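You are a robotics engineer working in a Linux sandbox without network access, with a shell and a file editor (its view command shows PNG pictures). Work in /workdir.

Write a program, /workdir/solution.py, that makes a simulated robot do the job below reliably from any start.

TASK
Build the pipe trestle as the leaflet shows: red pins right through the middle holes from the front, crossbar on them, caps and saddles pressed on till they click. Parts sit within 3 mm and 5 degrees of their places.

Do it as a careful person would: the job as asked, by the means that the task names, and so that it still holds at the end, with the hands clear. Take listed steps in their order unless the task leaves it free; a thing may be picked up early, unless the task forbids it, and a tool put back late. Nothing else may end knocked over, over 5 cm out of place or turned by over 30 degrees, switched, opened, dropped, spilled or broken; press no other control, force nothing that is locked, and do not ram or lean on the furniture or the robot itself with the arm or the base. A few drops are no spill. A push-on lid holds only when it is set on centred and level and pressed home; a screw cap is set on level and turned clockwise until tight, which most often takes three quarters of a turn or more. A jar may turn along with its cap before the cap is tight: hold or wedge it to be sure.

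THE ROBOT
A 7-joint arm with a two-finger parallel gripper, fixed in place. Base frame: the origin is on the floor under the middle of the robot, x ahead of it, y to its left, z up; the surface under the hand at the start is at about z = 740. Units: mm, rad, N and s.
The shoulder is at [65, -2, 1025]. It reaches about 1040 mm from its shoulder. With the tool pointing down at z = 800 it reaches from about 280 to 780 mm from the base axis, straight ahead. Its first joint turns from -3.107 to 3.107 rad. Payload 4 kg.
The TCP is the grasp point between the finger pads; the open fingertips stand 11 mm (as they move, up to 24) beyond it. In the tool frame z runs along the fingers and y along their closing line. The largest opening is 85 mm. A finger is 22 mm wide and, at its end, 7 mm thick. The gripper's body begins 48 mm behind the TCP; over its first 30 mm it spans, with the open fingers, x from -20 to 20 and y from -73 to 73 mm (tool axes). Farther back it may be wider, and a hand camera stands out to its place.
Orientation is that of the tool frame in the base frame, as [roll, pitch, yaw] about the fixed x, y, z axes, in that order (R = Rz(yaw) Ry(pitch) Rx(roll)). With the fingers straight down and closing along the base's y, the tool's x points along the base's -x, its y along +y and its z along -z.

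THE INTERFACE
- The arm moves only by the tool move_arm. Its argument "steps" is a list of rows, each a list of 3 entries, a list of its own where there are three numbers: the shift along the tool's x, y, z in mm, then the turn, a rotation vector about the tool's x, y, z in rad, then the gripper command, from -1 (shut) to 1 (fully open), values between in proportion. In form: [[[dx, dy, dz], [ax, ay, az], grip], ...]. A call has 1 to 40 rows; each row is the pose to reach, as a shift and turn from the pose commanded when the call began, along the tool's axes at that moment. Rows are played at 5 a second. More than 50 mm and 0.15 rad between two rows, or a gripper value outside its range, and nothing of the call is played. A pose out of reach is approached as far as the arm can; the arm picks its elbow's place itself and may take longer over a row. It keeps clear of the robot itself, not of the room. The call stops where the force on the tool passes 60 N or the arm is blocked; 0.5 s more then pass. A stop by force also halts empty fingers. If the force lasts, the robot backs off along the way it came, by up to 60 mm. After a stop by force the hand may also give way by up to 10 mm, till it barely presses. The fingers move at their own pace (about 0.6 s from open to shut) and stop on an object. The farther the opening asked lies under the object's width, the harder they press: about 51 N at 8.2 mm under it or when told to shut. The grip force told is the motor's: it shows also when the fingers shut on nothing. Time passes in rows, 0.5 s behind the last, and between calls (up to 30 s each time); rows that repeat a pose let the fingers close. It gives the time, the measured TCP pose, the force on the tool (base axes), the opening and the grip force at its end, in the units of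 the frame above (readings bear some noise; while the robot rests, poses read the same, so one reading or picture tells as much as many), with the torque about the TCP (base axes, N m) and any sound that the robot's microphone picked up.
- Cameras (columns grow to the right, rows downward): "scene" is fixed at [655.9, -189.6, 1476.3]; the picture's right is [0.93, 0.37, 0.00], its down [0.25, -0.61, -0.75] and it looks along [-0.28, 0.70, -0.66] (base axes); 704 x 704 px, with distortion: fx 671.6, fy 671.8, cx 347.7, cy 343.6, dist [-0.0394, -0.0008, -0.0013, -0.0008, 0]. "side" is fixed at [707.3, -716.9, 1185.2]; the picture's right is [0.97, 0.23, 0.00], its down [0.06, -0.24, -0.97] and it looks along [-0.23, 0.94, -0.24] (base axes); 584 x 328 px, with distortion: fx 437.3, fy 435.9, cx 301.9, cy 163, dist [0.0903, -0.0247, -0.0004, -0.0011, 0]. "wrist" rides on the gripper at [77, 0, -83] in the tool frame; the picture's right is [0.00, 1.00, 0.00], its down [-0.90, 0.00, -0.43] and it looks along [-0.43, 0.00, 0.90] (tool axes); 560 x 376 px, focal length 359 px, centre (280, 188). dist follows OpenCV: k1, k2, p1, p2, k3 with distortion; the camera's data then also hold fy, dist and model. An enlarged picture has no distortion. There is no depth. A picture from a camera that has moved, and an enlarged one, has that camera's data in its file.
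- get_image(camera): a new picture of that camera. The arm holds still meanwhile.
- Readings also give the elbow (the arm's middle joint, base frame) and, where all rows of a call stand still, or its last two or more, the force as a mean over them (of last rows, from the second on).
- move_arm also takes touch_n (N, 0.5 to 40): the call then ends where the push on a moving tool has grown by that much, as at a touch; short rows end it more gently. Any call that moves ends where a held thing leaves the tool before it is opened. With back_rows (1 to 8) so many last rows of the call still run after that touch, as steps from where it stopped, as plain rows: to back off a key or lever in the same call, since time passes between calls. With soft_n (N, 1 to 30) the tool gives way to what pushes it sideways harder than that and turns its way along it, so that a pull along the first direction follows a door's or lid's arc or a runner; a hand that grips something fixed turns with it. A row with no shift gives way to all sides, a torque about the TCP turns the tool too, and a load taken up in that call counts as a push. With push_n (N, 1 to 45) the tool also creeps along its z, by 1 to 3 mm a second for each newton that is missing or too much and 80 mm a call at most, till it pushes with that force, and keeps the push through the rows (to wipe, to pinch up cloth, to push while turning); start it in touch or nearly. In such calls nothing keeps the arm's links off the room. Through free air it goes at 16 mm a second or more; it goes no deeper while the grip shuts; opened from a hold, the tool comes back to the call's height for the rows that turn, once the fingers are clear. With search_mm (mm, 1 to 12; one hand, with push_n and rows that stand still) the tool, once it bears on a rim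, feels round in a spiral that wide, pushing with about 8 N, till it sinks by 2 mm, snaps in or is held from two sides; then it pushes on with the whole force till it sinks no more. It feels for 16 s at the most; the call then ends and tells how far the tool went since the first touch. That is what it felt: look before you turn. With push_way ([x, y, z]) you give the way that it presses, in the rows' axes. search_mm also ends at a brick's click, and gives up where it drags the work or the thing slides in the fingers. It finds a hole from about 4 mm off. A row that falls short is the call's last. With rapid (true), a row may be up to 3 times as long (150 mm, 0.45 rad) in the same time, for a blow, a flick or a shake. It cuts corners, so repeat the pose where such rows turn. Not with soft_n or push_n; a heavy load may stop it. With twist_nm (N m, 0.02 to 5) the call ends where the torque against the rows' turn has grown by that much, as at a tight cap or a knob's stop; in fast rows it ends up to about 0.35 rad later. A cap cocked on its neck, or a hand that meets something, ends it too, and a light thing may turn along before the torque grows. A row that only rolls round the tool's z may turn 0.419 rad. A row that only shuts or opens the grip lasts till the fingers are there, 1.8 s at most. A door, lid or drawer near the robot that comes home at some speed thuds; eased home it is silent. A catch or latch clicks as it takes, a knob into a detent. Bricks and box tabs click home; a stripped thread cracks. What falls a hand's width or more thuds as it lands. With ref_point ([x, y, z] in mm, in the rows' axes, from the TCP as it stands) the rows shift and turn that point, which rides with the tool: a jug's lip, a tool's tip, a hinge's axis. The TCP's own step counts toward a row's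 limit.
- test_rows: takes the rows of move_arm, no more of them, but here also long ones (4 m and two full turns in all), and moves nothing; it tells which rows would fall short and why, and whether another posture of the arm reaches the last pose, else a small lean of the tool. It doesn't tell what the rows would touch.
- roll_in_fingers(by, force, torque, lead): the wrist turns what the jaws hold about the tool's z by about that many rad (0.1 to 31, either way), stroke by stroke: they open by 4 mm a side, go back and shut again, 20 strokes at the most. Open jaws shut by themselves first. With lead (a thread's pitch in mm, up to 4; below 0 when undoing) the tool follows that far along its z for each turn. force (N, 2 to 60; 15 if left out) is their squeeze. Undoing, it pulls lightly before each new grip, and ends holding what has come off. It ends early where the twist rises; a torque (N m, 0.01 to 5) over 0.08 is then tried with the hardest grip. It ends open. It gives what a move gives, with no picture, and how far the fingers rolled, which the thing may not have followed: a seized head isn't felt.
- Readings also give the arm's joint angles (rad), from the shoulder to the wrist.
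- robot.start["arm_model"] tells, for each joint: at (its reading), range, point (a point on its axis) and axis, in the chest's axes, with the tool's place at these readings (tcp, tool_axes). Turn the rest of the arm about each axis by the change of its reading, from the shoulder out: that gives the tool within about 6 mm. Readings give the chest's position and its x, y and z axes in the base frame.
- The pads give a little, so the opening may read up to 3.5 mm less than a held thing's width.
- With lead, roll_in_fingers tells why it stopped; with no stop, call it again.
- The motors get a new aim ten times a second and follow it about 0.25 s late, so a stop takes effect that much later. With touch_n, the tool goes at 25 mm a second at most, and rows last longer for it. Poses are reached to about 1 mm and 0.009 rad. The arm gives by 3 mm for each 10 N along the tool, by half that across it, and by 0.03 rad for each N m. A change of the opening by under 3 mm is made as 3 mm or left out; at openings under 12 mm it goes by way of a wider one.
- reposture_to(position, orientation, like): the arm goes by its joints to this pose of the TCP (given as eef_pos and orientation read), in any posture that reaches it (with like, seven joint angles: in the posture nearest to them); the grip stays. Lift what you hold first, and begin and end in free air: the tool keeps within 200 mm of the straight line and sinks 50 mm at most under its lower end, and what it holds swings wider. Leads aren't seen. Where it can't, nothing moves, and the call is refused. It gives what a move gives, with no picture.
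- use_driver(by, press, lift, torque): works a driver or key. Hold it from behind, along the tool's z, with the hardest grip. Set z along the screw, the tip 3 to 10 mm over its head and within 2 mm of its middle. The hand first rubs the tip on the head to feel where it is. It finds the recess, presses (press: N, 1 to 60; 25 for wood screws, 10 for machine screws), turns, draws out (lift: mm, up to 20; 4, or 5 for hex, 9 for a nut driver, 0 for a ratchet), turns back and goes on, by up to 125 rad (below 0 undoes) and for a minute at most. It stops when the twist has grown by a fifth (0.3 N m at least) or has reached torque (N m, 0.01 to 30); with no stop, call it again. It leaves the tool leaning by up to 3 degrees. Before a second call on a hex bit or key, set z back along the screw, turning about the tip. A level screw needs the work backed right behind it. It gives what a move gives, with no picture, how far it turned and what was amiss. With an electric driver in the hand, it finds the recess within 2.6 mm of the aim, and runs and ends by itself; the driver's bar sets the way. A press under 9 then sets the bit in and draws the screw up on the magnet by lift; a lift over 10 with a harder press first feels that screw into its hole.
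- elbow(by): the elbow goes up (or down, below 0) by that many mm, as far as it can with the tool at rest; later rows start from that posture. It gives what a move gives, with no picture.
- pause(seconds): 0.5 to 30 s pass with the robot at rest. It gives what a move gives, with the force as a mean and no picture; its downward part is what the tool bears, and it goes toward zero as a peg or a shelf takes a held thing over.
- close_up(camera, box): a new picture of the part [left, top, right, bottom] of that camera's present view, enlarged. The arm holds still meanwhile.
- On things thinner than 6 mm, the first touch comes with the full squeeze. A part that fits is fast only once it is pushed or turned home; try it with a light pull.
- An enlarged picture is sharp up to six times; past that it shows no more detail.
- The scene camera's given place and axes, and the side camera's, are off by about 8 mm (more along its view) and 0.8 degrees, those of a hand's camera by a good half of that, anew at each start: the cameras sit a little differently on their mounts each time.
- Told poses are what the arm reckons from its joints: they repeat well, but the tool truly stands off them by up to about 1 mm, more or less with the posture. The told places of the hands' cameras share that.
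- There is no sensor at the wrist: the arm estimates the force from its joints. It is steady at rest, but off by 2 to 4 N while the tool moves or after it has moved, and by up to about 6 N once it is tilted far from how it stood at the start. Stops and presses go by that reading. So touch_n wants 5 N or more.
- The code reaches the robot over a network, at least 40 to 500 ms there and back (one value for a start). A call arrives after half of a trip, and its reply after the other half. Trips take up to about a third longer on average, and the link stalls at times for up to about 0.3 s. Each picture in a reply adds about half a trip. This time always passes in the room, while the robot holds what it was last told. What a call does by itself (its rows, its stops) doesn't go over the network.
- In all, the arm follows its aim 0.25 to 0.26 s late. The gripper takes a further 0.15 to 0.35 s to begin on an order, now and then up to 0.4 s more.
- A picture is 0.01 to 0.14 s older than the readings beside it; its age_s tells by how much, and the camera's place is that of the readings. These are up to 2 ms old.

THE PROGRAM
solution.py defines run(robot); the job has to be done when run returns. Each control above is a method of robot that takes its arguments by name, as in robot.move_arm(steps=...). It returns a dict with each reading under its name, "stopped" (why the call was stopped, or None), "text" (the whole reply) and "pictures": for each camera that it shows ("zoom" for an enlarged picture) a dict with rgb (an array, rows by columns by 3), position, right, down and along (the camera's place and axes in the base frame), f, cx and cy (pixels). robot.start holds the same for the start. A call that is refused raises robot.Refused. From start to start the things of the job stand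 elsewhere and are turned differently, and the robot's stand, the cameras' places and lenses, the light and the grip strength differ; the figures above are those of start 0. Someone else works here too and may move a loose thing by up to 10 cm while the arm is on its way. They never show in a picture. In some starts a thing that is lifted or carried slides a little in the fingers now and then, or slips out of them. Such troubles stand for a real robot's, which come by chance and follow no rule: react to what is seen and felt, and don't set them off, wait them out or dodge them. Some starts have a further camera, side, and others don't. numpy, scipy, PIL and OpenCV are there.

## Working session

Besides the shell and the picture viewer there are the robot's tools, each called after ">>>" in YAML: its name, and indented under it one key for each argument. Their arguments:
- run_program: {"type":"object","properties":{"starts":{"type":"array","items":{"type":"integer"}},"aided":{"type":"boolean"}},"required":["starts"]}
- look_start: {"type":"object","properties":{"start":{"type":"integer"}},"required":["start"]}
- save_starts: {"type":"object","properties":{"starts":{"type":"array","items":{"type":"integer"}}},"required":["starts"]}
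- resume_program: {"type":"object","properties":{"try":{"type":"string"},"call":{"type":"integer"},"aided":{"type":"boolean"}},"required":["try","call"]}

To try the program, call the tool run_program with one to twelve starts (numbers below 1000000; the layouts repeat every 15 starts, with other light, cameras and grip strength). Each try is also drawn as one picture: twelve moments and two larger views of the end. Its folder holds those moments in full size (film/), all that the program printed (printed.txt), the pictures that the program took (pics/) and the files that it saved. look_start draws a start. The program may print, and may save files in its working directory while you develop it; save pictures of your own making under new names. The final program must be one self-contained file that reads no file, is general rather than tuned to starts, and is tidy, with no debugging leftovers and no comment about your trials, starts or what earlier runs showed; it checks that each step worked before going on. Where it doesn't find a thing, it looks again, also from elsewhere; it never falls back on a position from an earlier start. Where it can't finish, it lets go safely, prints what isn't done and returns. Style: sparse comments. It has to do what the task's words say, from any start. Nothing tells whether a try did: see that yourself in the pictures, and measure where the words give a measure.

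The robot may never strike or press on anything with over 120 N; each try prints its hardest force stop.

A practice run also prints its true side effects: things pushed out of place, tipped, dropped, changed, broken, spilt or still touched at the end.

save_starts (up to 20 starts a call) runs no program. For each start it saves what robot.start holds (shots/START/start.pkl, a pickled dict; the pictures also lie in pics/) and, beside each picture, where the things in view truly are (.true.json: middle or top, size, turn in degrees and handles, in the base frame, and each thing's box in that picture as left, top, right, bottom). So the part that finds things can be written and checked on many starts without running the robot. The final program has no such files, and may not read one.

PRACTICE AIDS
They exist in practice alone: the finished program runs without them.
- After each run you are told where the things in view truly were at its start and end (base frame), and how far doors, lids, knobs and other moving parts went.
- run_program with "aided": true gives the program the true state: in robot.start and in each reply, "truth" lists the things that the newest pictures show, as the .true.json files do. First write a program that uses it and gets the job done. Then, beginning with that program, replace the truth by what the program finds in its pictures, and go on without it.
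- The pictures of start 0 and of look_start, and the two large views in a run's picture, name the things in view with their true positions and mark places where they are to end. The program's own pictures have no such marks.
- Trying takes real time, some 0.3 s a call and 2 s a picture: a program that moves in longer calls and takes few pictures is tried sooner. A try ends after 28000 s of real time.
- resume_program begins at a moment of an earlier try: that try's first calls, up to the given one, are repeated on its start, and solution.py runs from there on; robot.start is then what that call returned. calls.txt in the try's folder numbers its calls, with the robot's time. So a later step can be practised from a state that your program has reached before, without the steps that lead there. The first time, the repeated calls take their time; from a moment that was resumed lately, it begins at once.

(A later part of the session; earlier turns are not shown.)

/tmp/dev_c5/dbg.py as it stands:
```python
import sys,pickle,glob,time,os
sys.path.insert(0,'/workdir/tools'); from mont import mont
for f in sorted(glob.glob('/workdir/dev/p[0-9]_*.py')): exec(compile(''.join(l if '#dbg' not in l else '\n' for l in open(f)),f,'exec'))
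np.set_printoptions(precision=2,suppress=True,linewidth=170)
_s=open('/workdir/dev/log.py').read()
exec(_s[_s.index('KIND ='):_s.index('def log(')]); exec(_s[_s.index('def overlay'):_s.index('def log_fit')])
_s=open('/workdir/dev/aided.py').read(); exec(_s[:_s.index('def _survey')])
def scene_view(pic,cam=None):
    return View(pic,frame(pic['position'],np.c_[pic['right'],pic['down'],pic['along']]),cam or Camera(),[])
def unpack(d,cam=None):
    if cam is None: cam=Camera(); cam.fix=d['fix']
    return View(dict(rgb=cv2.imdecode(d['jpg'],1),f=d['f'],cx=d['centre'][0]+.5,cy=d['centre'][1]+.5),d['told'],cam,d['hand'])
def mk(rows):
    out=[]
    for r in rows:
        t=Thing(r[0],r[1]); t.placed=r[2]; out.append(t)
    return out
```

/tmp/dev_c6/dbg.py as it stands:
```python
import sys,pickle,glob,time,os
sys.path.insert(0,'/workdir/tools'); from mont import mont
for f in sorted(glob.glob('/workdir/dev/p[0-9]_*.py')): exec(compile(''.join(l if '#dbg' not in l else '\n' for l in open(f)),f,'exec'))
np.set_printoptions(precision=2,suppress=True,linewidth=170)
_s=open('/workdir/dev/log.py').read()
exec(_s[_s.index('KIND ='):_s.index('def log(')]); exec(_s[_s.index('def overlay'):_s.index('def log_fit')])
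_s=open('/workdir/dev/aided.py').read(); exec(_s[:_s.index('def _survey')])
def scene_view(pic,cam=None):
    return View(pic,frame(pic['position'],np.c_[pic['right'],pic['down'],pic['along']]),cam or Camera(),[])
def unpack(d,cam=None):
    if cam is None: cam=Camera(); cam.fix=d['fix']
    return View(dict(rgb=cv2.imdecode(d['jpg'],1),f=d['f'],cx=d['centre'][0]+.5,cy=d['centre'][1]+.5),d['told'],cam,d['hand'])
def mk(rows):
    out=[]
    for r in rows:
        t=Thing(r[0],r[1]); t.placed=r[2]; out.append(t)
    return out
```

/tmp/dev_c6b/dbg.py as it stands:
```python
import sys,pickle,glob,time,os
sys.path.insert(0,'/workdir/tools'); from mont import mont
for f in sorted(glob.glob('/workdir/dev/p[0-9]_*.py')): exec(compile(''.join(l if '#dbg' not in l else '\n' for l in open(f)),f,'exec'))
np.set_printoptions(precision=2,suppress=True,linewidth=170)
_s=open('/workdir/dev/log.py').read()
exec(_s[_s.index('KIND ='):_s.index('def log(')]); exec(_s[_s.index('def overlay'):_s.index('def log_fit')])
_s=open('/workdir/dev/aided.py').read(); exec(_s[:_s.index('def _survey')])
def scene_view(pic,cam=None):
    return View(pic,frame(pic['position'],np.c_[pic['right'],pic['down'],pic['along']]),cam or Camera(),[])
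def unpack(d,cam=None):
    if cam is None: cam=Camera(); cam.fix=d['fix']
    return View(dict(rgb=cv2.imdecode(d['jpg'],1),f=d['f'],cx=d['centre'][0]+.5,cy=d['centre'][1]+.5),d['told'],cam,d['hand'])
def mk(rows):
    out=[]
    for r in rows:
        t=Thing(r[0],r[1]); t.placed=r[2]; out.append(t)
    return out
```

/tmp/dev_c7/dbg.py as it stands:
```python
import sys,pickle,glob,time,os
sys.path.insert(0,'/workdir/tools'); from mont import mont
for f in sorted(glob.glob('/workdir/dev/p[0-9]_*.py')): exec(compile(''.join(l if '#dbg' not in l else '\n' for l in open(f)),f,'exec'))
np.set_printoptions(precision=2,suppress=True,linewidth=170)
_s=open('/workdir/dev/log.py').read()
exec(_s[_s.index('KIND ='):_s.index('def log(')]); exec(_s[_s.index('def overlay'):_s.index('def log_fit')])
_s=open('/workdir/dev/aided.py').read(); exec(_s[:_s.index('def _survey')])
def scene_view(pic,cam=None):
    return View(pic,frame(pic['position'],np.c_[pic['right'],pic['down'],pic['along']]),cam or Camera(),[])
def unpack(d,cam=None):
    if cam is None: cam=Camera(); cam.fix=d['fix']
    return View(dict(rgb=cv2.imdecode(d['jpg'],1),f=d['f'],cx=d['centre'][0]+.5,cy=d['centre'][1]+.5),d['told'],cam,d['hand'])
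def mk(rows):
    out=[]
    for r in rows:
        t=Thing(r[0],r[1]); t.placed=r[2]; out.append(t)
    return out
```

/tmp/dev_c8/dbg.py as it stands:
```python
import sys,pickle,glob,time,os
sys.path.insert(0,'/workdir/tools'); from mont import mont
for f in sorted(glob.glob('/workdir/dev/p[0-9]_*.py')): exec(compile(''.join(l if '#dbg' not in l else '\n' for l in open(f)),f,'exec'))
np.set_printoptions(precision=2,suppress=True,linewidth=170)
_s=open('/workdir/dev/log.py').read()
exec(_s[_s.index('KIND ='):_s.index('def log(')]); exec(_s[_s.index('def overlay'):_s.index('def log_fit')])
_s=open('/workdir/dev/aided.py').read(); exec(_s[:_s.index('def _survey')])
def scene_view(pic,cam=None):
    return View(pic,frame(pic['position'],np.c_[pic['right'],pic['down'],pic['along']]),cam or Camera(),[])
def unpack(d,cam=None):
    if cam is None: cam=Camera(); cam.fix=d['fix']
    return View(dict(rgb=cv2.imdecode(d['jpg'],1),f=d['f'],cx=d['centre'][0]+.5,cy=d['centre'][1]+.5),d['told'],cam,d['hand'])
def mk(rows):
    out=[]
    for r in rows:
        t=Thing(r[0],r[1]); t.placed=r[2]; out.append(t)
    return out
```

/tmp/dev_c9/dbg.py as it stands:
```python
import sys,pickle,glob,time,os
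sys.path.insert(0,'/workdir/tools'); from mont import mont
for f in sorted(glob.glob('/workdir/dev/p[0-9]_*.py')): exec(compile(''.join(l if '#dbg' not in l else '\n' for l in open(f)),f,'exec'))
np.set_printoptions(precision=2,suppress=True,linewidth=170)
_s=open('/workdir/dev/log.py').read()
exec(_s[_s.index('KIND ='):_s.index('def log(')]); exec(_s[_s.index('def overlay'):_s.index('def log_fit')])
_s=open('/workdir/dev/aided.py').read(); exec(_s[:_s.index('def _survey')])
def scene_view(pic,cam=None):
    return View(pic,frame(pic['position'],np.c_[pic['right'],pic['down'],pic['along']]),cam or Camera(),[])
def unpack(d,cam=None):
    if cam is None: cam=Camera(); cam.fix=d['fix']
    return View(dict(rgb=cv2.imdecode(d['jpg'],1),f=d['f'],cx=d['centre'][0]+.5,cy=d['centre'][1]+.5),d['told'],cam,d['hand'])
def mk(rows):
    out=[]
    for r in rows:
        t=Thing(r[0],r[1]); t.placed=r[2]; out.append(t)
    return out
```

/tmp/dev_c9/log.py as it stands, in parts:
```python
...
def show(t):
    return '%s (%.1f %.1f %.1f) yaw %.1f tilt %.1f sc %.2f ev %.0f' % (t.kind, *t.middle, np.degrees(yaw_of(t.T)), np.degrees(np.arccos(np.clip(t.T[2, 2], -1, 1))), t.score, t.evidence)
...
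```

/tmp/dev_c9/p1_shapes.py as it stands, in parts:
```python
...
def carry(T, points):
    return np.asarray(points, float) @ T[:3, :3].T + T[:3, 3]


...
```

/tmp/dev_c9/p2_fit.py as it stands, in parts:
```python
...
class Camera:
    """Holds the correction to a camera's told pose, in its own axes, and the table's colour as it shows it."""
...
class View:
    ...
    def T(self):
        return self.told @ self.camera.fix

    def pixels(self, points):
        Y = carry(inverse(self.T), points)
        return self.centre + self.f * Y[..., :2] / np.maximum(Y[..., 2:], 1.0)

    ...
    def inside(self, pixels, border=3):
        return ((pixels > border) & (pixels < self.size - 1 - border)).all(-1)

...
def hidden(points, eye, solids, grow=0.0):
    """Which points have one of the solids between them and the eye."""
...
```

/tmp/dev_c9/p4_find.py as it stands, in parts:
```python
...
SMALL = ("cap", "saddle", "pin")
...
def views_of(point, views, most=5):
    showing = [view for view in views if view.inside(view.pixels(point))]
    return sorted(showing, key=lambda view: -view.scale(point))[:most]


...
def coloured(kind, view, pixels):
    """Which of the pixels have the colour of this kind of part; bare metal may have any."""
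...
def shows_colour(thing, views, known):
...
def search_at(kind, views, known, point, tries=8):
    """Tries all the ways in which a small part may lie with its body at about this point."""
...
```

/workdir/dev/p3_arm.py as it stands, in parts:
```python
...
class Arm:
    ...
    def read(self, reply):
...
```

```bash
cd /workdir && cat dev/p7_build.py
```

```text
# ---------------------------------------------------------------- building

class Builder(Scout):
    def __init__(self, robot):
        super().__init__(robot)
        self.as_gripped, self.failed_grips = None, []

    # Planning

    def effort(self, part, poses, width, shifts=(), most_lean=1.08, play=PLAY):
        """The cost of having the hand at each pose; infinite where it cannot be, also when shifted or drawn back."""
        lean = np.arccos(np.clip(-poses[:, 2, 2], -1, 1))
        stops = [poses @ frame((0, 0, -back)) for back in (0, HOVER / 2, HOVER)]
        stops = np.stack(stops + [frame(shift) @ poses for shift in shifts], 1)
        fine = np.flatnonzero(lean < most_lean)
        fine = fine[reachable(stops[fine]).all(1)]
        fine = fine[clearance(poses[fine], hand(width)[:2] + hand(width + play), self.floor, 3) > 2]
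        gap = clearance(stops[fine].reshape(-1, 4, 4), hand(width + play), self.obstacles(part), 20)
        gap = gap.reshape(-1, stops.shape[1]).min(1)
        _, twist, _, roll, _ = posture(poses[fine])
        cost = np.full(len(poses), np.inf)
        cost[fine] = np.where(gap > 1.5, 50 * lean[fine] * (1 + lean[fine]) + 8 * twist + roll ** 2 + 60 / np.maximum(gap, 1), np.inf)
        for T in self.failed_grips:
            cost += 80 * ((np.linalg.norm(poses[:, :3, 3] - T[:3, 3], axis=1) < 15) & (poses[:, :3, 0] @ T[:3, 0] > .95))
        return cost

    def efforts(self, part, T, **options):
        """The cost of each of the kind's grips on the part standing at T."""
        costs = []
        for grip in KIT[part.kind].grips:
            lever = np.hypot(*(T[:2, :3] @ (grip.point - part.shape.middle)))
            costs.append(self.effort(part, T @ grip.poses, grip.width, **options) + grip.cost + (lever / 8) ** 2)
        return np.concatenate(costs)

    def free_spots(self, part):
        """Up to three bare spots of the table, well apart, with room for the part and the hand."""
        reach = part.shape.radius + 15
        radius = np.hypot(*(GRID - SHOULDER)[:, :2].T)
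        spots = [p for p in GRID[self.bare & (radius > 380) & (radius < 680) & ~(GRID[:, :2] % 30).any(1)]
                 if self.bare[np.linalg.norm(GRID - p, axis=1) < reach].mean() > .98]
        room = clearance([frame(p) for p in spots], [(frame(), span(1, 1, (0, 200)))], self.obstacles(part), reach + 50)
        ranked = sorted((np.linalg.norm(p - part.middle) / 6 + abs(np.hypot(*(p - SHOULDER)[:2]) - 540) / 4 - r, i)
                        for i, (p, r) in enumerate(zip(spots, room)) if r > reach)
        chosen = []
        for _, i in ranked:
            if len(chosen) < 3 and all(np.linalg.norm(spots[i] - p) > 100 for p in chosen):
                chosen.append(spots[i])
        return chosen

    def resting_places(self, part):
        """Ways to set the part down, as the pose when let go and the pose once it lies. The crossbar may tip over."""
        shape, tips = part.shape, (0, .65, -.65) if part.kind == "crossbar" else (0,)
        square = [R for R in shape.rests if np.abs(R).max(1).min() > .999]
        for spot, R, S, quarter, tip in itertools.product(self.free_spots(part), square, shape.turns, range(4), tips):
            R = rot(EZ * (polar(frame(spot))[0] + quarter * np.pi / 2)) @ R @ S[:3, :3]
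            yield shape.resting(R @ rot(EX * tip), spot[:2]), shape.resting(R, spot[:2])

    def plan(self, part, place):
        """A grip for the part, with either its pose at the seat or a resting place that gets it nearer to one."""
        kind = KIT[part.kind]
        grips = [(grip, G) for grip in kind.grips for G in grip.poses]
        shifts = [-place.way * kind.depth / 2, -place.way * (kind.depth + kind.standoff)]
        seats = np.array([self.efforts(part, place.goal @ S, shifts=shifts, most_lean=.6) + cost for S, cost in kind.variants])
        if part.kind == "pin":  # its tilt shows best with the camera on the side of its tip
            seats += [45 * (G[1, 0] < 0) for _, G in grips]
        take, onward = self.efforts(part, part.T), seats.min(0)
        rests = list(self.resting_places(part)) if (take + onward).min() > 150 else []
        if rests:
            put = np.array([self.efforts(part, T, play=SLIGHT) + 70 + 30 * apart(T, lying)[1] for T, lying in rests])
            retake = np.array([self.efforts(part, lying) for _, lying in rests])
            for _ in range(3):
                detours = put + (retake + onward).min(1)[:, None]
                onward = np.minimum(onward, detours.min(0))
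        k = (take + onward).argmin()
        log("plan", place, "cost", (take + onward)[k], "rests", len(rests), "direct", onward[k] == seats[:, k].min(), "w", grips[k][0].width, grips[k][0].point, "lean", np.degrees(np.arccos(min(1, -(part.T @ grips[k][1])[2, 2]))), "side", grips[k][1][1, 0])  #dbg
        if np.isinf((take + onward)[k]):
            return None
        if onward[k] < seats[:, k].min():
            return *grips[k], None, rests[detours[:, k].argmin()]
        return *grips[k], kind.variants[seats[:, k].argmin()][0], None

    def awkward_grip(self, part):
        """Any grip, even one that comes askew or takes the part shallowly, with the pose in which it then holds it."""
        options, own, pivot = [], Thing(part.kind, frame()).solids(), frame((0, 0, 14))
        twists = (0, .3, -.3, .6, -.6) if part.kind in SMALL else (0,)
        for grip, lean, twist, back in itertools.product(KIT[part.kind].grips, np.linspace(-.48, .48, 9), twists, (0, 3, 6, 10)):
            askew = np.hypot(lean, twist)
            width = grip.width * (1 + askew / 2)
            poses = grip.poses @ backed(pivot @ turn((lean, 0, twist), 1) @ inverse(pivot), back)
            costs = self.effort(part, part.T @ poses, width) + grip.cost + 200 * askew + 8 * back
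            options += [(costs[k], grip, width, poses[k], backed(grip.poses[k], back)) for k in np.flatnonzero(costs < np.inf)]
        for _, grip, width, G, hold in sorted(options, key=lambda option: option[0]):
            if (clearance([G], hand(width + PLAY), own)[0] > 2
                    and all(clearance([G], [pad], own)[0] < -4 for pad in hand(grip.width / 3)[:2])):
                log("awkward", part.kind, grip.point, "cost", _, "askew", apart(G, hold)[1])  #dbg
                return grip, G, hold

    # Handling

    def confirm(self, part, shifts, give):
        """Measures a loose part from where the hand is and tells how far off it was."""
        view, before = self.snap(top_spots(part), 15), part.T
        self.refit(part, [view], give)
        stayed = part.T, part.score, 1.2 * part.evidence
        part.T = shifted(before, align([part], view, self.things, shifts))
        if self.refit(part, [view]) < LIKELY or part.evidence < stayed[2]:
            part.T, part.score = stayed[:2]
        return np.linalg.norm(part.middle - carry(before, part.shape.middle)) if part.score > LIKELY else np.inf

    def take(self, part, grip, G, hold):
        arm, spare = self.arm, grip.width * apart(G, hold)[1] / 2
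        arm.opening = grip.width + spare + PLAY
        self.failed_grips.append(part.T @ G)
        self.go(backed(part.T @ G, HOVER))
        if self.confirm(part, level_shifts(6), ON_TABLE) > 9:
            raise Lost(part, "is not where it was")
        T = part.T @ G
        arm.slide(backed(T, HOVER - 20), rest=0)
        if arm.slide(T, rest=0, touch_n=10):
            arm.trim(T)
            along = np.outer(np.arange(-110, 110), unit(np.cross(T[:3, 1], EZ)))
            if self.confirm(part, along, np.array([.5, .5, 0, 0, 0, .01])) < 3:
                arm.set_opening(0)
        if arm.opening or not -4 < arm.width - grip.width < 4 + 2 * spare:
            self.let_go(grip.width + spare + PLAY)
            raise Lost(part, "could not be gripped")
        self.failed_grips.pop()
        slack = inverse(arm.T) @ T
        arm.held, arm.held_width = part, min(arm.width, grip.width)
        arm.in_hand = self.as_gripped = frame(slack[:3, 3] * (1, 0, 1), rot(rotvec(slack[:3, :3]) * EY)) @ inverse(hold)
        lifted, drawn = shifted(T, 40 * EZ), backed(T, HOVER / 2)
        arm.slide(lifted if reachable(lifted) and self.gap(lifted) >= self.gap(drawn) else drawn)

    def let_go(self, opening):
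        self.arm.held = None
        self.arm.set_opening(opening)
        self.arm.back_off()

    def check_hold(self):
        """Sees how the part sits in the fingers: it may have sunk, or swung with its heavy end down."""
        arm, part, kind = self.arm, self.arm.held, KIT[self.arm.held.kind]
        part.T = before = arm.T @ self.as_gripped
        across, pads = arm.T[:3, 1], carry(arm.T, (0, 0, 12))
        level = unit(np.cross(across, EZ))
        axes = np.c_[level, across, np.cross(level, across)]
        lever = np.cross(part.middle - pads, across)[2]
        droop, doubt = across * np.copysign(1, lever), 1.15 if abs(lever) > 8 else 1.35
        view = self.snap(carry(part.T, part.shape.corners[:8] if part.kind == "pin" else part.shape.corners), 12)
        part.T = shifted(before, align([part], view, self.things, np.outer(np.arange(40), -axes[:, 2])))
        score = self.refit(part, [view], np.array([.15, 1, 5, 0, 0, 0]), axes=axes)
        risen = (part.T - before)[:3, 3] @ axes[:, 2] > 1.5
        sunk, evidence, swung = part.T if score > .3 and not risen else before, max(part.evidence, 0) * doubt, before
        log_hold(self, before, "sunk")  #dbg
        for (swing, turning), sink in itertools.product([(0, 0)] + [(swing, .2) for swing in kind.swings], kind.sinks):
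            part.T = frame(pads, rot(droop * swing)) @ shifted(before, -pads - sink * axes[:, 2])
            part.T = shifted(part.T, align([part], view, self.things, level_shifts(12 if turning == 0 else 8)[:, [0, 2, 1]] @ axes.T / 2))
            fit([part], [view], self.others(part), np.array([1.5, 1, 4, 0, turning, 0]), (2, 1.5, 1, .7, .5, .5), axes)
            log_hold(self, before, "swung")  #dbg
            if turning and part.evidence > evidence:
                swung, evidence = part.T, part.evidence
            elif not turning and part.evidence > evidence + 5:
                sunk, evidence = part.T, part.evidence * doubt
        part.T = swung if apart(before, swung)[1] > .03 else sunk
        arm.in_hand = inverse(arm.T) @ part.T
        log_hold(self, before, "chosen")  #dbg

    def set_down(self, T, lying):
        arm, part = self.arm, self.arm.held
        self.go(shifted(T @ inverse(arm.in_hand), 45 * EZ))
        self.check_hold()
        arm.trim(shifted(T @ inverse(arm.in_hand), 35 * EZ))
        arm.slide(shifted(T @ inverse(arm.in_hand), -15 * EZ), 3, touch_n=6)
        self.let_go(arm.width + (PLAY if self.gap(arm.T) > 6 else SLIGHT))
        part.T, self.things = lying, self.others(part)
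        self.study(part.kind, part.body, lying)
        if part.kind in self.missing():
            raise Lost(part, "did not stay where it was put")

    def put_away(self):
        """Sets the held part down on a free spot."""
        part, G = self.arm.held, inverse(self.arm.in_hand)
        rests = [rest for rest in self.resting_places(part) if np.allclose(*rest)]
        costs = self.effort(part, np.array([shifted(T @ G, 3 * EZ) for T, _ in rests]).reshape(-1, 4, 4), self.arm.width)
        if not np.isfinite(costs).any():
            raise Trouble(f"there is no room to set the {part.kind} down")
        self.set_down(*rests[costs.argmin()])

    def make_room(self, part):
        """Moves a part that is hard to get at to a free spot, or else a loose one that hems it in."""
        gaps = {t: clearance([frame()], part.solids(), t.solids())[0] for t in self.loose()}
        for thing in sorted((t for t in gaps if gaps[t] < 30), key=lambda t: (t is not part, gaps[t])):
            if grip := self.awkward_grip(thing):
                self.take(thing, *grip)
                return self.put_away()
        raise Lost(part, "lies where no grip suits it", 3)

    def sight(self, place, host, R):
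        """Measures the thing that takes the part, with the hand turned as it will be there."""
        for again in (False, True):
            view, before = self.look(host, place.mouth(host), R, 10 if host.kind == "post" else 25), host.T
            host.T = shifted(before, align(self.built(), view, self.things, level_shifts(6)))
            score = self.refit(host, [view], np.array([3, 3, 0, 0, 0, .02 if host.kind == "post" else .002]))
            if score > LIKELY and (again or apart(before, host.T)[0] < 3.5):
                return
            host.T = before
            if not again:
                self.find_foot(self.views_round(self.foot.middle, FOUR_SIDES, (400,)))
        raise Trouble(f"the {host.kind} is not where it was")

    def given_way(self, place):
        """How far the trestle has been pushed back at the place, turning about its far end."""
        view, pivot = self.snap(), self.foot.T @ frame((-1.5 * place.x, 0, 0))
        pushes, merits = np.arange(-3, 20), []
        log_align(self.built(), view, self.things, pushes)  #dbg
        for push in pushes:
            moved = [Thing(t.kind, pivot @ turn(EZ, push / (2.5 * place.x)) @ inverse(pivot) @ t.T) for t in self.built()]
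            merits.append(agreement(moved, [view], [*moved, self.arm.held], np.outer((-.25, .25), place.way)).max())
        return pushes[np.argmax(merits - .1 * np.tanh(np.abs(pushes) / 6))] if max(merits) > .33 else np.inf

    def enters(self, place, T):
        """Goes in by stages and tells whether the trestle stayed; it slides too easily for a miss to be felt."""
        kind, before = KIT[place.kind], min(self.given_way(place), 1)
        for depth in kind.stages:
            if not self.arm.slide(shifted(T, place.way * (depth - kind.depth)), 3, touch_n=9):
                return False
            pushed = self.given_way(place)
            log("stage", depth, pushed - before); log_stage(self)  #dbg
            if pushed > before + 2:
                return False
        return True

    def insert(self, place, S):
        arm, part, kind = self.arm, self.arm.held, KIT[place.kind]
        for nudge in kind.nudges:
            for host in place.hosts:
                self.sight(place, host, (place.goal @ S @ inverse(arm.in_hand))[:3, :3])
            goal, way = place.goal @ nudge @ S, place.way
            self.go(shifted(goal @ inverse(arm.in_hand), -way * (kind.depth + kind.standoff)))
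            self.check_hold()
            T, clicks = goal @ inverse(arm.in_hand), arm.clicks
            mouth, left = shifted(T, -way * (kind.depth + 5)), kind.depth
            if not reachable([T, mouth], .1).all():
                raise Trouble(f"the {part.kind} has swung too far in the fingers")
            arm.trim(mouth, carry(arm.in_hand, kind.lead))
            for force in (8, 12) if not kind.stages or self.enters(place, T) else ():
                arm.slide(shifted(T, way * 4), 3, touch_n=force)
                left = (goal - part.T)[:3, 3] @ way
                log("left", place, left, (goal - part.T)[:3, 3], "F", arm.force)  #dbg
                if not 6 < left < kind.depth - 8:
                    break
            if left < kind.grace:
                if kind.clicks and arm.clicks == clicks:
                    arm.press(way, 28)
                place.part, place.clicked, part.placed = part, arm.clicks > clicks, True
                self.let_go(arm.width + 12)
                part.T = shifted(place.goal, -way * max(0, place.misfit(part)[0]))
                return
            arm.slide(shifted(T, -way * (kind.depth + kind.standoff)), 6)
        raise Trouble(f"the {part.kind} does not go in")

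    def push_home(self, place):
        """Pushes the part on with the fingertips."""
        arm, part, kind, way = self.arm, place.part, KIT[place.kind], place.way
        travel = max(0, place.misfit(part)[0])
        options = [(cost, push.width, T) for push in kind.pushes for T, cost in
                   zip(part.T @ push.poses, self.effort(part, part.T @ push.poses, push.width, [way * (travel + 3)], .5))]
        cost, width, T = min(options, key=lambda option: option[0])
        if np.isinf(cost):
            raise Trouble(f"the fingertips cannot get at the {part.kind}")
        arm.opening, clicks = width, arm.clicks
        self.go(backed(T, 35))
        if not arm.slide(T, 5, touch_n=10):
            arm.back_off()
            return
        arm.trim(T)
        arm.slide(shifted(T, way * (travel + 18 if kind.clicks else travel + 9)), 3, touch_n=8 if place.kind == "pin" else 12)
        if kind.clicks and arm.clicks == clicks:
            arm.press(way, 45)
        if kind.clicks and arm.clicks == clicks:
            arm.slide(shifted(arm.aim, way * 5), 1.5, rest=0)
        log("pushed", place, "clicks", arm.clicks - clicks, "F", arm.force)  #dbg
        place.clicked |= arm.clicks > clicks
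        arm.slide(T, rest=2)
        arm.slide(backed(T, 35))
        part.T = place.goal

    def secure(self, place):
        """Checks that the part sits in its place, and pushes it home where it does not."""
        part, kind = place.part, KIT[place.kind]
        for pushes in range(4):
            view = self.look(part, top_spots(part), self.arm.aim[:3, :3])
            shifts = np.outer(np.arange(-6 - round(place.misfit(part)[0]), 12), -place.way)
            part.T = shifted(part.T, align([part], view, self.things, shifts))
            self.refit(part, [view], np.array([2, 2, 2, .01, .01, .03]))
            short, aside, askew = place.misfit(part)
            log("!! misfit", place, "short", short, "aside", aside, "askew", np.degrees(askew), "score", float(part.score), "clicked", place.clicked)  #dbg
            if part.score < .35 or aside > 4 or askew > .15:
                break
            if short < (3.5 if place.clicked else 2) and (place.clicked or not kind.clicks or pushes > 1):
                part.T = place.goal
                return
            if pushes < 3:
                self.push_home(place)
        place.part, part.placed = None, False
        raise Lost(part, "does not sit right")

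    def choose(self, place):
        """The loose part to take next: one that has fallen, else the nearest."""
        if not self.loose(place.kind):
            self.scan(self.sweep((.9, .45, 0, -.45, -.9), -.6), TABLE_AREA)
        if not self.loose(place.kind):
            raise Lost(Thing(place.kind, place.goal), "is not to be seen", 2)
        return min(self.loose(place.kind), key=lambda t: (t.T[2, 2] > .999, np.linalg.norm(t.middle - place.goal[:3, 3])))

    def bring(self, place):
        """Takes a part to its place, or one step nearer to a grip that suits the place."""
        part = self.choose(place)
        plan = self.plan(part, place)
        if not plan:
            return self.make_room(part)
        grip, G, S, rest = plan
        self.take(part, grip, G, G)
        if rest:
            self.set_down(*rest)
        else:
            self.insert(place, S)

    def fill(self, place):
        sought, troubles = None, []
        for _ in range(24):
            try:
                if sought:
                    self.find_again(sought, place)
                    sought = None
                    for prop in place.props:
                        self.fill(prop)
                if self.arm.held:
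                    self.put_away()
                if not place.part:
                    self.bring(place)
                if place.part:
                    return self.secure(place)
            except Trouble as trouble:
                print(f"{place}: {trouble}")
                log("!! trouble", place, trouble)  #dbg
                sought = trouble.thing if isinstance(trouble, Lost) else sought
                troubles.append(str(trouble))
                if troubles.count(str(trouble)) > trouble.patience:
                    break
        raise Trouble(f"the {place} could not be fitted")

    def prepare(self):
        for last in (False, False, True):
            try:
                return self.survey()
            except Trouble as trouble:
                if last:
                    raise
                print(f"Looking round: {trouble}")

    def withdraw(self):
        """Lets go of anything held and lifts the hand clear."""
        arm = self.arm
        with contextlib.suppress(Trouble):
            if arm.held:
                self.put_away()
        with contextlib.suppress(Trouble):
            if arm.held:
                arm.slide(shifted(arm.aim, EZ * (TABLE_Z - arm.aim[2, 3])), 5, touch_n=8)
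                self.let_go(arm.width + PLAY)
        with contextlib.suppress(Trouble):
            self.go(self.parked())


def run(robot):
    builder, left = Builder(robot), ["the whole trestle"]
    try:
        builder.prepare()
        left = places_on(builder.foot)
        while left:
            builder.fill(left[0])
            left.pop(0)
    except Trouble as trouble:
        print(f"Stopped: {trouble}. Not done:", ", ".join(map(str, left)))
    else:
        print("The trestle is built.")
    builder.withdraw()
```

```bash
cd /workdir && cat dev/log.py; cat dev/p2_fit.py
```

```text
import pickle, time, re
np.set_printoptions(precision=2, suppress=True, linewidth=200)
_LOG = open("log.txt", "w")
_STATE = dict(truth=None, n=0, calls=0)
KIND = {'trestle foot': 'foot', 'sleeved crossbar': 'crossbar', 'trestle post': 'post', 'locking pin': 'pin', 'post cap': 'cap', 'pipe saddle': 'saddle'}
def log(*a):
    print("[%d]" % _STATE["calls"], *["%.2f" % v if isinstance(v, float) else v for v in a], file=_LOG, flush=True)
def log_move(arm, batch, options, reply):
    lines = [l for l in reply["text"].splitlines() if not re.match(r"(time_s|eef_pos|orientation|contact_force|moment|gripper_width|finger_force|joint angles|elbow|chest|mean force|truth|joints allow)", l)]
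    err = arm.T[:3, 3] - batch[-1][:3, 3]
    log("  mv t=%.0f" % reply["time_s"], len(batch), arm.T[:3, 3].round(1), "err", err.round(1), (rotvec(arm.T[:3, :3] @ batch[-1][:3, :3].T) * 1000).round(0), "F", arm.force.round(0), "w", arm.width, "j3,7", round(arm.joints[2], 2), round(arm.joints[6], 2),
        {k: v for k, v in options.items() if k != "push_way"} or "", reply["stopped"] or "", " | ".join(lines)[:260])
def overlay(view, things, others, scale=1.0):
    im = np.clip(view.rgb[:, :, ::-1], 0, 255).astype(np.uint8).copy()
    for t in things:
        X, n, c = edge_samples(t, view, [s for o in others if o is not t for s in o.solids()])
        if len(X) < 1: continue
        off, st = find_edges(view, view.pixels(X), n, c, max(1.6, view.scale(t.middle) * .8))
        for u, o, s in zip(view.pixels(X), off, st):
            good = s > 5 and abs(o) < max(view.slack, .45 * view.scale(t.middle))
            cv2.circle(im, (int(round(u[0] * 4)), int(round(u[1] * 4))), 4, (0, 255, 255) if good else (255, 0, 255), -1, cv2.LINE_AA, 2)
    return im
def show(t):
    return '%s (%.1f %.1f %.1f) yaw %.1f tilt %.1f sc %.2f ev %.0f' % (t.kind, *t.middle, np.degrees(yaw_of(t.T)), np.degrees(np.arccos(np.clip(t.T[2, 2], -1, 1))), t.score, t.evidence)
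def log_fit(b, thing, views):
    _STATE["n"] += 1
    truth = [t for t in _STATE["truth"] or [] if KIND.get(t["name"]) == thing.kind]
    near = min(truth, key=lambda t: np.linalg.norm(thing.middle - t["centre"])) if truth else None
    log("fit#%d" % _STATE["n"], show(thing), ("true %s %s" % (near["centre"], near["yaw"])) if near else "")
    if views:
        im = overlay(views[-1], [thing], b.things)
        cv2.putText(im, "%d %s %.2f" % (_STATE["n"], thing.kind, thing.score), (4, 18), 0, .6, (255, 255, 255), 2, cv2.LINE_AA)
        cv2.imwrite("fit%03d.jpg" % _STATE["n"], im, [cv2.IMWRITE_JPEG_QUALITY, 88])
def log_hold(b, before, tag):
    R = b.arm.T[:3, :3]; part = b.arm.held
    log("hold", tag, part.kind, "shift", R.T @ (part.middle - carry(before, part.shape.middle)), "turn", np.degrees(R.T @ rotvec(part.T[:3, :3] @ before[:3, :3].T)), "sc", float(part.score), "ev", int(part.evidence))
class _Spy:
    def __init__(self, robot):
        self._robot = robot; self.start = robot.start; self.Refused = robot.Refused
        _STATE["truth"] = robot.start.get("truth")
    def __getattr__(self, name):
        f = getattr(self._robot, name)
        def call(**kw):
            r = f(**kw); _STATE["calls"] += 1
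            if r.get("truth") and r.get("pictures"): _STATE["truth"] = r["truth"]
            return r
        return call
_run = run
def run(robot):
    t = time.process_time()
    try:
        _run(_Spy(robot))
    finally:
        log("cpu", time.process_time() - t)
def log_search(kind, peaks, things):
    log("search", kind, " ".join("%.2f/%.2f/%d" % (m, t.score, t.evidence) for (m, _), t in zip(peaks, things)), "best", show(max(things, key=lambda t: t.evidence)))
def log_views(views):
    log("views", len(views))
def log_things(b, views):
    for t in b.things: log("thing", show(t))
    _STATE["m"] = _STATE.get("m", 0) + 1
    ims = [cv2.resize(overlay(v, b.things, b.things), (560, 376)) for v in views][-18:]
    ims += [ims[0] * 0] * (-len(ims) % 3)
    cv2.imwrite("views%d.jpg" % _STATE["m"], np.vstack([np.hstack(ims[k:k + 3]) for k in range(0, len(ims), 3)]), [cv2.IMWRITE_JPEG_QUALITY, 85])
    pickle.dump(dict(views=[dict(jpg=cv2.imencode(".png", np.uint8(np.clip(v.rgb, 0, 255)))[1], f=v.f, centre=v.centre, told=v.told, hand=v.hand) for v in views], fix=b.camera.fix, table=b.camera.table,
                     things=[(t.kind, t.T, t.placed) for t in b.things], walls=b.walls, floor=b.floor, bare=b.bare), open("scan%d.pkl" % _STATE["m"], "wb"))
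def _pack(v):
    return dict(jpg=cv2.imencode(".png", np.uint8(np.clip(v.rgb, 0, 255)))[1], f=v.f, centre=v.centre, told=v.told, hand=v.hand, fix=v.camera.fix)
def log_stage(b):
    _STATE["n"] += 1
    cv2.imwrite("fit%03d.jpg" % _STATE["n"], overlay(_STATE["view"], b.built(), b.things), [cv2.IMWRITE_JPEG_QUALITY, 88])
    log("stage picture", _STATE["n"])
def log_align(group, view, everything, shifts):
    if _STATE.get("view") is view: return
    _STATE["view"] = view
    pickle.dump(dict(view=_pack(view), things=[(t.kind, t.T, t.placed, t in group) for t in everything], shifts=shifts, truth=_STATE["truth"]), open("al%03d.pkl" % (_STATE["n"] + 1), "wb"))
def log_study(b, kind, point, found, views):
    _STATE["s"] = _STATE.get("s", 0) + 1
    log("study#%d" % _STATE["s"], kind, point.round(), "->", show(found[0]) if found else None, _truth(kind))
    if views: cv2.imwrite("study%d.jpg" % _STATE["s"], np.hstack([cv2.resize(overlay(v, found[:1], b.things), (560, 376)) for v in views]), [cv2.IMWRITE_JPEG_QUALITY, 85])
    pickle.dump(dict(views=[_pack(v) for v in views], fix=b.camera.fix, table=b.camera.table, part=(kind, point), found=[t.T for t in found], things=[(t.kind, t.T, t.placed) for t in b.things], walls=b.walls, floor=b.floor, bare=b.bare), open("study%d.pkl" % _STATE["s"], "wb"))
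def _truth(kind):
    return " ".join("true %s %s" % (np.round(t["centre"]), t.get("size")) for t in _STATE["truth"] or [] if KIND.get(t["name"]) == kind and t["centre"][2] < 900)


# ---------------------------------------------------------------- fitting shapes to pictures

class Camera:
    """Holds the correction to a camera's told pose, in its own axes, and the table's colour as it shows it."""

    def __init__(self):
        self.fix, self.table = np.eye(4), np.full(3, 128.0)


def sharpness(rgb):
    """By what factor some more blur flattens the strongest edges."""
    def slope(blur):
        grey = cv2.GaussianBlur(rgb.mean(2), (0, 0), blur)
        return cv2.magnitude(cv2.Sobel(grey, -1, 1, 0), cv2.Sobel(grey, -1, 0, 1)) + 1e-3

    fine, coarse = slope(.7), slope(1.5)
    return np.median((fine / coarse)[fine >= np.percentile(fine, 99.5)])


class View:
    def __init__(self, picture, told, camera, hand):
        self.rgb = np.asarray(picture["rgb"], np.float32)
        self.f, self.centre = picture["f"], np.array([picture["cx"], picture["cy"]]) - .5
        if "dist" in picture:
            K = np.array([[self.f, 0, self.centre[0]], [0, picture.get("fy", self.f), self.centre[1]], [0, 0, 1]])
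            plain = K.copy()
            plain[1, 1] = self.f
            self.rgb = cv2.undistort(self.rgb, K, np.asarray(picture["dist"], float), None, plain)
        self.size = np.array(self.rgb.shape[1::-1])
        self.told, self.camera, self.hand = told, camera, hand
        self.smooth = cv2.GaussianBlur(self.rgb, (0, 0), .7)
        self.slack = np.interp(sharpness(self.rgb), (1.4, 1.75), (1.3, .9))

    @property
    def T(self):
        return self.told @ self.camera.fix

    def pixels(self, points):
        Y = carry(inverse(self.T), points)
        return self.centre + self.f * Y[..., :2] / np.maximum(Y[..., 2:], 1.0)

    def scale(self, point):
        """Pixels for each mm at this point."""
        return self.f / max(carry(inverse(self.T), point)[2], 1.0)

    def on_level(self, pixels, z):
        T, offset = self.T, (np.asarray(pixels, float) - self.centre) / self.f
        rays = np.concatenate([offset, np.ones_like(offset[..., :1])], -1) @ T[:3, :3].T
        return T[:3, 3] + rays * (z - T[2, 3]) / np.minimum(rays[..., 2:], -1e-3)

    def inside(self, pixels, border=3):
        return ((pixels > border) & (pixels < self.size - 1 - border)).all(-1)

    def read(self, pixels):
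        grid = np.asarray(pixels, np.float32).reshape(len(pixels), -1, 2)
        values = cv2.remap(self.smooth, grid, None, cv2.INTER_LINEAR, borderMode=cv2.BORDER_REPLICATE)
        return values.reshape(*np.shape(pixels)[:-1], 3)

    def free_of(self, solids):
        """A mask of the pixels that show neither the hand nor one of the solids."""
        mask = np.zeros(self.rgb.shape[:2], np.uint8)
        mask[3:-3, 3:-3] = 1
        for T, box in [*self.hand, *solids]:
            Y = carry(inverse(self.T) @ T, corners(box + [[-1.5], [1.5]]))
            if Y[:, 2].min() > 1:
                uv = np.clip(self.centre + self.f * Y[:, :2] / Y[:, 2:], -2e4, 2e4)
                cv2.fillConvexPoly(mask, cv2.convexHull(uv.round().astype(np.int32)), 0)
        return mask


def hidden(points, eye, solids, grow=0.0):
    """Which points have one of the solids between them and the eye."""
    result = np.zeros(len(points), bool)
    for T, box in solids:
        back = inverse(T)
        start = carry(back, points)
        way = carry(back, eye) - start + 1e-9
        a, b = (box[0] - grow - start) / way, (box[1] + grow - start) / way
        enter, leave = np.minimum(a, b).max(1), np.maximum(a, b).min(1)
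        result |= (enter < leave) & (leave > 0) & (enter < 1)
    return result


def outline(shape, T, view):
    """Samples on the shape's silhouette: points, inward normals in the picture and colours."""
    gap = max(2.5, view.scale(carry(T, shape.middle)) * 1.2, shape.radius * view.scale(T[:3, 3]) / 25)
    hulls = []
    for vertices, colour in shape.pieces:
        X = carry(T, vertices)
        uv = view.pixels(X)
        order = cv2.convexHull(uv.astype(np.float32), returnPoints=False)[:, 0]
        X, uv = X[order], uv[order]
        side = np.roll(uv, -1, 0) - uv
        normal = unit(side[:, ::-1] * (-1, 1))
        normal *= np.sign((normal * (uv.mean(0) - uv)).sum())
        hulls.append((X, uv, np.linalg.norm(side, axis=1), normal, colour))
    found = []
    for X, uv, length, normal, colour in (hull for hull in hulls if hull[4] is not None):
        ends = np.cumsum(length)
        at = np.arange(gap / 2, ends[-1], max(gap, ends[-1] / 400))
        k = np.searchsorted(ends, at)
        points = X[k] + (np.roll(X, -1, 0) - X)[k] * (1 - (ends[k] - at) / length[k])[:, None]
        outside = view.pixels(points) - normal[k] * 1.5
        free = np.ones(len(k), bool)
        for _, other, _, inward, _ in hulls:
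            free &= (outside @ inward.T - (other * inward).sum(1)).min(1) < 0
        found.append(np.hstack([points, normal[k], np.tile(colour, (len(k), 1))])[free])
    return np.vstack(found) if found else np.zeros((0, 11))


def edge_samples(thing, view, solids):
    """The edges of the thing that this view should show."""
    shape, T, eye = thing.shape, thing.T, view.T[:3, 3]
    edges = shape.edges
    points, R = carry(T, edges[:, :3]), T[:3, :3]
    keep = (unit(eye - points) * (edges[:, 9:12] @ R.T)).sum(1) > .22
    keep &= ~hidden(points + edges[:, 9:12] @ R.T * .8, eye, thing.solids(), -.3)
    edges, points = edges[keep], points[keep]
    uv = view.pixels(points)
    normal = unit((view.pixels(points + edges[:, 3:6] @ R.T * .1) - uv)[:, ::-1] * (-1, 1))
    normal *= np.sign((normal * (view.pixels(points + edges[:, 6:9] @ R.T * .1) - uv)).sum(1, keepdims=True))
    samples = np.vstack([np.hstack([points, normal, edges[:, 12:]]), outline(shape, T, view)])
    samples = samples[view.inside(view.pixels(samples[:, :3]))]
    samples = samples[~hidden(samples[:, :3], eye, solids, .2) & ~hidden(samples[:, :3], eye, view.hand, .8)]
    return samples[:, :3], samples[:, 3:5], samples[:, 5:]


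def rise_of(change, colour):
    mixed = (change @ colour.reshape(-1, 2, 3).transpose(0, 2, 1)).max(2)
    return np.where(colour.any(1)[:, None], mixed, np.linalg.norm(change, axis=2))


def find_edges(view, uv, normal, colour, radius):
    """For each sample, the offset along its normal to the likeliest edge, and that edge's strength."""
    step = max(.25, radius / 20)
    lag = max(1, round(.75 / step))
    count = int(radius / step) + 2
    s = np.arange(-count - lag, count + lag + 1) * step
    along = (normal[:, ::-1] * (-1, 1))[:, None, None] * np.array([-1.5, 0, 1.5])[:, None]
    profile = view.read(uv[:, None, None] + s[:, None, None] * normal[:, None, None] + along).mean(2)
    change, s = profile[:, 2 * lag:] - profile[:, :-2 * lag], s[lag:-lag]
    rise = rise_of(change, colour)
    peak = (rise[:, 1:-1] >= rise[:, :-2]) & (rise[:, 1:-1] > rise[:, 2:]) & (rise[:, 1:-1] > 0)
    merit = np.sqrt(np.abs(rise[:, 1:-1])) * peak * np.exp(-.5 * (s[1:-1] / (.7 * radius)) ** 2)
    k, rows = merit.argmax(1) + 1, np.arange(len(uv))
    a, b, c = rise[rows, k - 1], rise[rows, k], rise[rows, k + 1]
    offset = s[k] + step * np.clip(.5 * (a - c) / np.minimum(a - 2 * b + c, -1e-6), -1, 1)
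    return offset, np.where(merit.max(1) > 0, b, 0)


def agreement(group, views, everything, shifts, width=.7):
    """For each shift, how well the edges of a group of things then lie on those seen, give or take a width."""
    merit, count = np.zeros(len(shifts)), 1
    for thing, view in itertools.product(group, views):
        X, normal, colour = edge_samples(thing, view, [s for t in everything if t is not thing for s in t.solids()])
        if len(X):
            uv = view.pixels(X[:, None] + shifts)
            across = normal[:, None] * max(1.0, width * view.scale(thing.middle))
            rise = rise_of(view.read(uv + across) - view.read(uv - across), colour)
            merit += (np.clip(rise, 0, None) / (np.abs(rise) + 15)).sum(0)
            count += len(X)
    return merit / max(count, 20 * len(views))


def align(group, view, everything, shifts):
    """The one of the shifts that fits best; small ones are likelier."""
    log_align(group, view, everything, shifts)  #dbg
    return shifts[(agreement(group, [view], everything, shifts) - .1 * np.tanh(np.linalg.norm(shifts, axis=1) / 6)).argmax()]


def level_shifts(reach):
    steps = np.arange(-reach, reach + .1)
    return np.array([(x, y, 0) for x in steps for y in steps])


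ON_TABLE, LEVEL, ANY_WAY = np.array([(30, 30, 0, 0, 0, .5), (30, 30, 15, 0, 0, .5), (10, 10, 10, .3, .3, .3)])


def fit(things, views, others=(), give=ON_TABLE, radii=(1.5, 1, .7, .5, .5), axes=None, camera_give=None):
    """Moves the things (and with camera_give the views' camera) until their edges lie on those seen.

    give tells how far each may shift and turn, along and about the axes (by default the base's).
    """
    axes = np.eye(3) if axes is None else axes
    spread = np.concatenate([np.tile(give, len(things)), np.zeros(6) if camera_give is None else camera_give])
    free, moved = spread > 0, np.zeros(len(spread))
    for radius in radii:
        rows, errors, limits = [], [], []
        for i, thing in enumerate(things):
            solids = [s for other in [*things, *others] if other is not thing for s in other.solids()]
            seen = met = 0
            for view in views:
                X, normal, colour = edge_samples(thing, view, solids)
                if len(X) < 4:
                    continue
                scale = view.scale(thing.middle)
                reach = max(radius * scale, 1.6)
                offset, strength = find_edges(view, view.pixels(X), normal, colour, reach)
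                ok = strength > 5
                seen += len(X)
                met += (np.clip(strength / 10, 0, 1) * (np.abs(offset) < max(view.slack, .45 * scale))).sum()
                Y, R = carry(inverse(view.T), X), view.T[:3, :3]
                g = np.c_[normal, -(normal * Y[:, :2]).sum(1) / Y[:, 2]] * view.f / Y[:, 2:]
                J = np.zeros((len(X), len(spread)))
                J[:, 6 * i:6 * i + 6] = np.hstack([g @ R.T @ axes, np.cross(X - thing.middle, g @ R.T) @ axes])
                J[:, -6:] = -np.hstack([g, np.cross(Y, g)])
                noise = max(.7, .35 * scale) / np.sqrt(np.clip(strength[ok] / 20, 0, 1))
                rows.append(J[ok] / noise[:, None])
                errors.append(offset[ok] / noise)
                limits.append(max(.3 * reach, .45) / noise)
            thing.score, thing.evidence = met / max(seen, 16), met - .45 * seen
        if not rows:
            return
        J, error, limit = np.vstack(rows)[:, free], np.concatenate(errors), np.concatenate(limits)
        prior, delta = 1 / spread[free] ** 2, np.zeros(free.sum())
        for widen in (2, 1.4, 1, 1):
            weight = 1 / (1 + ((error - J @ delta) / (limit * widen)) ** 2) ** 2
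            delta = np.linalg.solve(J.T @ (J * weight[:, None]) + np.diag(prior),
                                    J.T @ (error * weight) - prior * moved[free])
        change = np.zeros(len(spread))
        change[free] = delta
        moved += change
        for thing, (shift, spin) in zip(things, change.reshape(-1, 2, 3)):
            middle = thing.middle
            thing.T = frame(middle + axes @ shift, rot(axes @ spin)) @ shifted(thing.T, -middle)
        if camera_give is not None:
            views[0].camera.fix = views[0].camera.fix @ frame(change[-6:-3], rot(change[-3:]))
```

```bash
cd /workdir && cat > tmp/c10a.py <<'E'
exec(open('/workdir/dev/dbg.py').read())
for n in (2,3):
    d=pickle.load(open(f'/workdir/runs/031_start143/study{n}.pkl','rb'))
    cam=Camera(); cam.fix=d['fix']; cam.table=d['table']
    views=[unpack(v,cam) for v in d['views']]
    things=mk(d['things']); kind,point=d['part']
    print(n,kind,point,d['table'])
    found=search_at(kind,views,things,point)
    best=max(found,key=lambda t:t.evidence)
    print(show(best),shows_colour(best,views,things))
    low,high=best.shape.boxes[0]
    pts=carry(best.T, low + (high - low) * np.array(list(itertools.product((.2, .4, .6, .8), repeat=3))))
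    for v in views:
        uv=v.pixels(pts); rgb=v.read(uv[None])[0]
        print(np.median(rgb,0), coloured(kind,v,uv[None]).mean())
E
python3 tmp/c10a.py; ls runs | wc -l; ls runs/*/study*.pkl | wc -l
```

```text
2 saddle [690.  90. 760.] [106.86 141.85 109.51]
saddle (689.6 90.1 760.0) yaw -76.7 tilt 90.0 sc 0.69 ev 160 False
[156.53 216.76 248.89] 0.4375
[178.19 242.69 254.47] 0.0
[183.8  250.72 254.22] 0.3125
3 saddle [689.96  90.21 760.  ] [106.86 141.85 109.51]
saddle (690.1 90.0 760.0) yaw -45.7 tilt 90.0 sc 0.64 ev 135 False
[183.54 251.37 254.44] 0.3125
[158.6  216.86 244.75] 0.0
[176.01 240.53 254.  ] 0.375
132
549
```

```bash
cd /workdir && cat > tmp/c10b.py <<'E'
exec(open('/workdir/dev/dbg.py').read())
import re
out=[]
files=[f for f in sorted(glob.glob('/workdir/runs/*/scan1.pkl')) if int(f.split('/')[3][:3])>=18]
print(len(files))
for f in files:
    d=pickle.load(open(f,'rb'))
    if 'table' not in d: continue
    cam=Camera(); cam.fix=d['fix']; cam.table=d['table']
    views=[unpack(v,cam) for v in d['views']]
    things=mk(d['things'])
    for t in things:
        if t.kind in SMALL:
            low,high=t.shape.boxes[0]
            pts=carry(t.T, low + (high - low) * np.array(list(itertools.product((.2, .4, .6, .8), repeat=3))))
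            solids=[s for o in things if o is not t for s in o.solids()]
            rows=[]
            for v in views_of(t.middle,views):
                uv=v.pixels(pts); free=v.inside(uv)&~hidden(pts,v.T[:3,3],solids+v.hand)
                rows.append(v.read(uv[None])[0][free])
            out.append((f.split('/')[3],t.kind,d['table'],np.vstack(rows)))
pickle.dump(out,open('/workdir/tmp/colours.pkl','wb'))
E
time python3 tmp/c10b.py
cat > tmp/c10c.py <<'E'
exec(open('/workdir/dev/dbg.py').read())
out=pickle.load(open('/workdir/tmp/colours.pkl','rb'))
class V:
    def __init__(s,table): s.camera=Camera(); s.camera.table=table
    def read(s,p): return p
for kind in SMALL:
    rows=sorted((coloured(kind,V(t),rgb).mean(),r,t.round(),np.median(rgb,0).round()) for r,k,t,rgb in out if k==kind and len(rgb)) if 0 else sorted([(coloured(kind,V(t),rgb).mean(),r,t.round().tolist(),np.median(rgb,0).round().tolist()) for r,k,t,rgb in out if k==kind and len(rgb)])
    print(kind,len(rows))
    for row in rows[:10]: print('  %.2f'%row[0],*row[1:])
E
python3 tmp/c10c.py
```

```text
79
cap 156
  0.99 022_start114 [76.0, 95.0, 69.0] [66.0, 68.0, 67.0]
  1.00 018_start14 [107.0, 135.0, 108.0] [116.0, 123.0, 132.0]
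  1.00 018_start14 [107.0, 135.0, 108.0] [124.0, 129.0, 137.0]
  1.00 018_start3 [101.0, 123.0, 98.0] [91.0, 94.0, 99.0]
  1.00 018_start3 [101.0, 123.0, 98.0] [117.0, 121.0, 127.0]
  1.00 018_start35 [66.0, 88.0, 71.0] [60.0, 67.0, 72.0]
  1.00 018_start35 [66.0, 88.0, 71.0] [64.0, 71.0, 77.0]
  1.00 018_start38 [86.0, 108.0, 84.0] [83.0, 88.0, 92.0]
  1.00 018_start38 [86.0, 108.0, 84.0] [86.0, 92.0, 98.0]
  1.00 018_start41 [118.0, 158.0, 135.0] [114.0, 127.0, 140.0]
saddle 156
  0.58 022_start116 [135.0, 170.0, 136.0] [136.0, 211.0, 254.0]
  0.59 018_start41 [118.0, 158.0, 135.0] [142.0, 213.0, 255.0]
  0.67 025_start300 [116.0, 149.0, 122.0] [141.0, 207.0, 254.0]
  0.74 024_start134 [92.0, 115.0, 86.0] [120.0, 184.0, 252.0]
  0.75 029_start308 [93.0, 120.0, 93.0] [106.0, 176.0, 243.0]
  0.75 028_start308 [94.0, 122.0, 94.0] [105.0, 177.0, 244.0]
  0.76 018_start41 [118.0, 158.0, 135.0] [123.0, 201.0, 255.0]
  0.81 022_start119 [96.0, 125.0, 99.0] [113.0, 177.0, 234.0]
  0.81 024_start132 [110.0, 137.0, 103.0] [90.0, 161.0, 252.0]
  0.84 030_start144 [119.0, 152.0, 122.0] [111.0, 175.0, 249.0]
pin 156
  0.76 022_start116 [135.0, 170.0, 136.0] [251.0, 155.0, 149.0]
  0.80 022_start116 [135.0, 170.0, 136.0] [251.0, 140.0, 133.0]
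  0.94 018_start14 [107.0, 135.0, 108.0] [252.0, 145.0, 139.0]
  0.94 018_start14 [107.0, 135.0, 108.0] [251.0, 137.0, 132.0]
  0.95 030_start143 [107.0, 142.0, 110.0] [250.0, 119.0, 111.0]
  0.95 031_start143 [107.0, 142.0, 110.0] [250.0, 119.0, 110.0]
  0.96 024_start131 [87.0, 112.0, 90.0] [234.0, 98.0, 94.0]
  0.97 030_start143 [107.0, 142.0, 110.0] [251.0, 113.0, 102.0]
  0.97 018_start41 [118.0, 158.0, 135.0] [247.0, 128.0, 127.0]
  0.97 024_start130 [84.0, 105.0, 79.0] [230.0, 88.0, 72.0]
real	0m22.250s
user	0m21.452s
sys	0m0.611s
```

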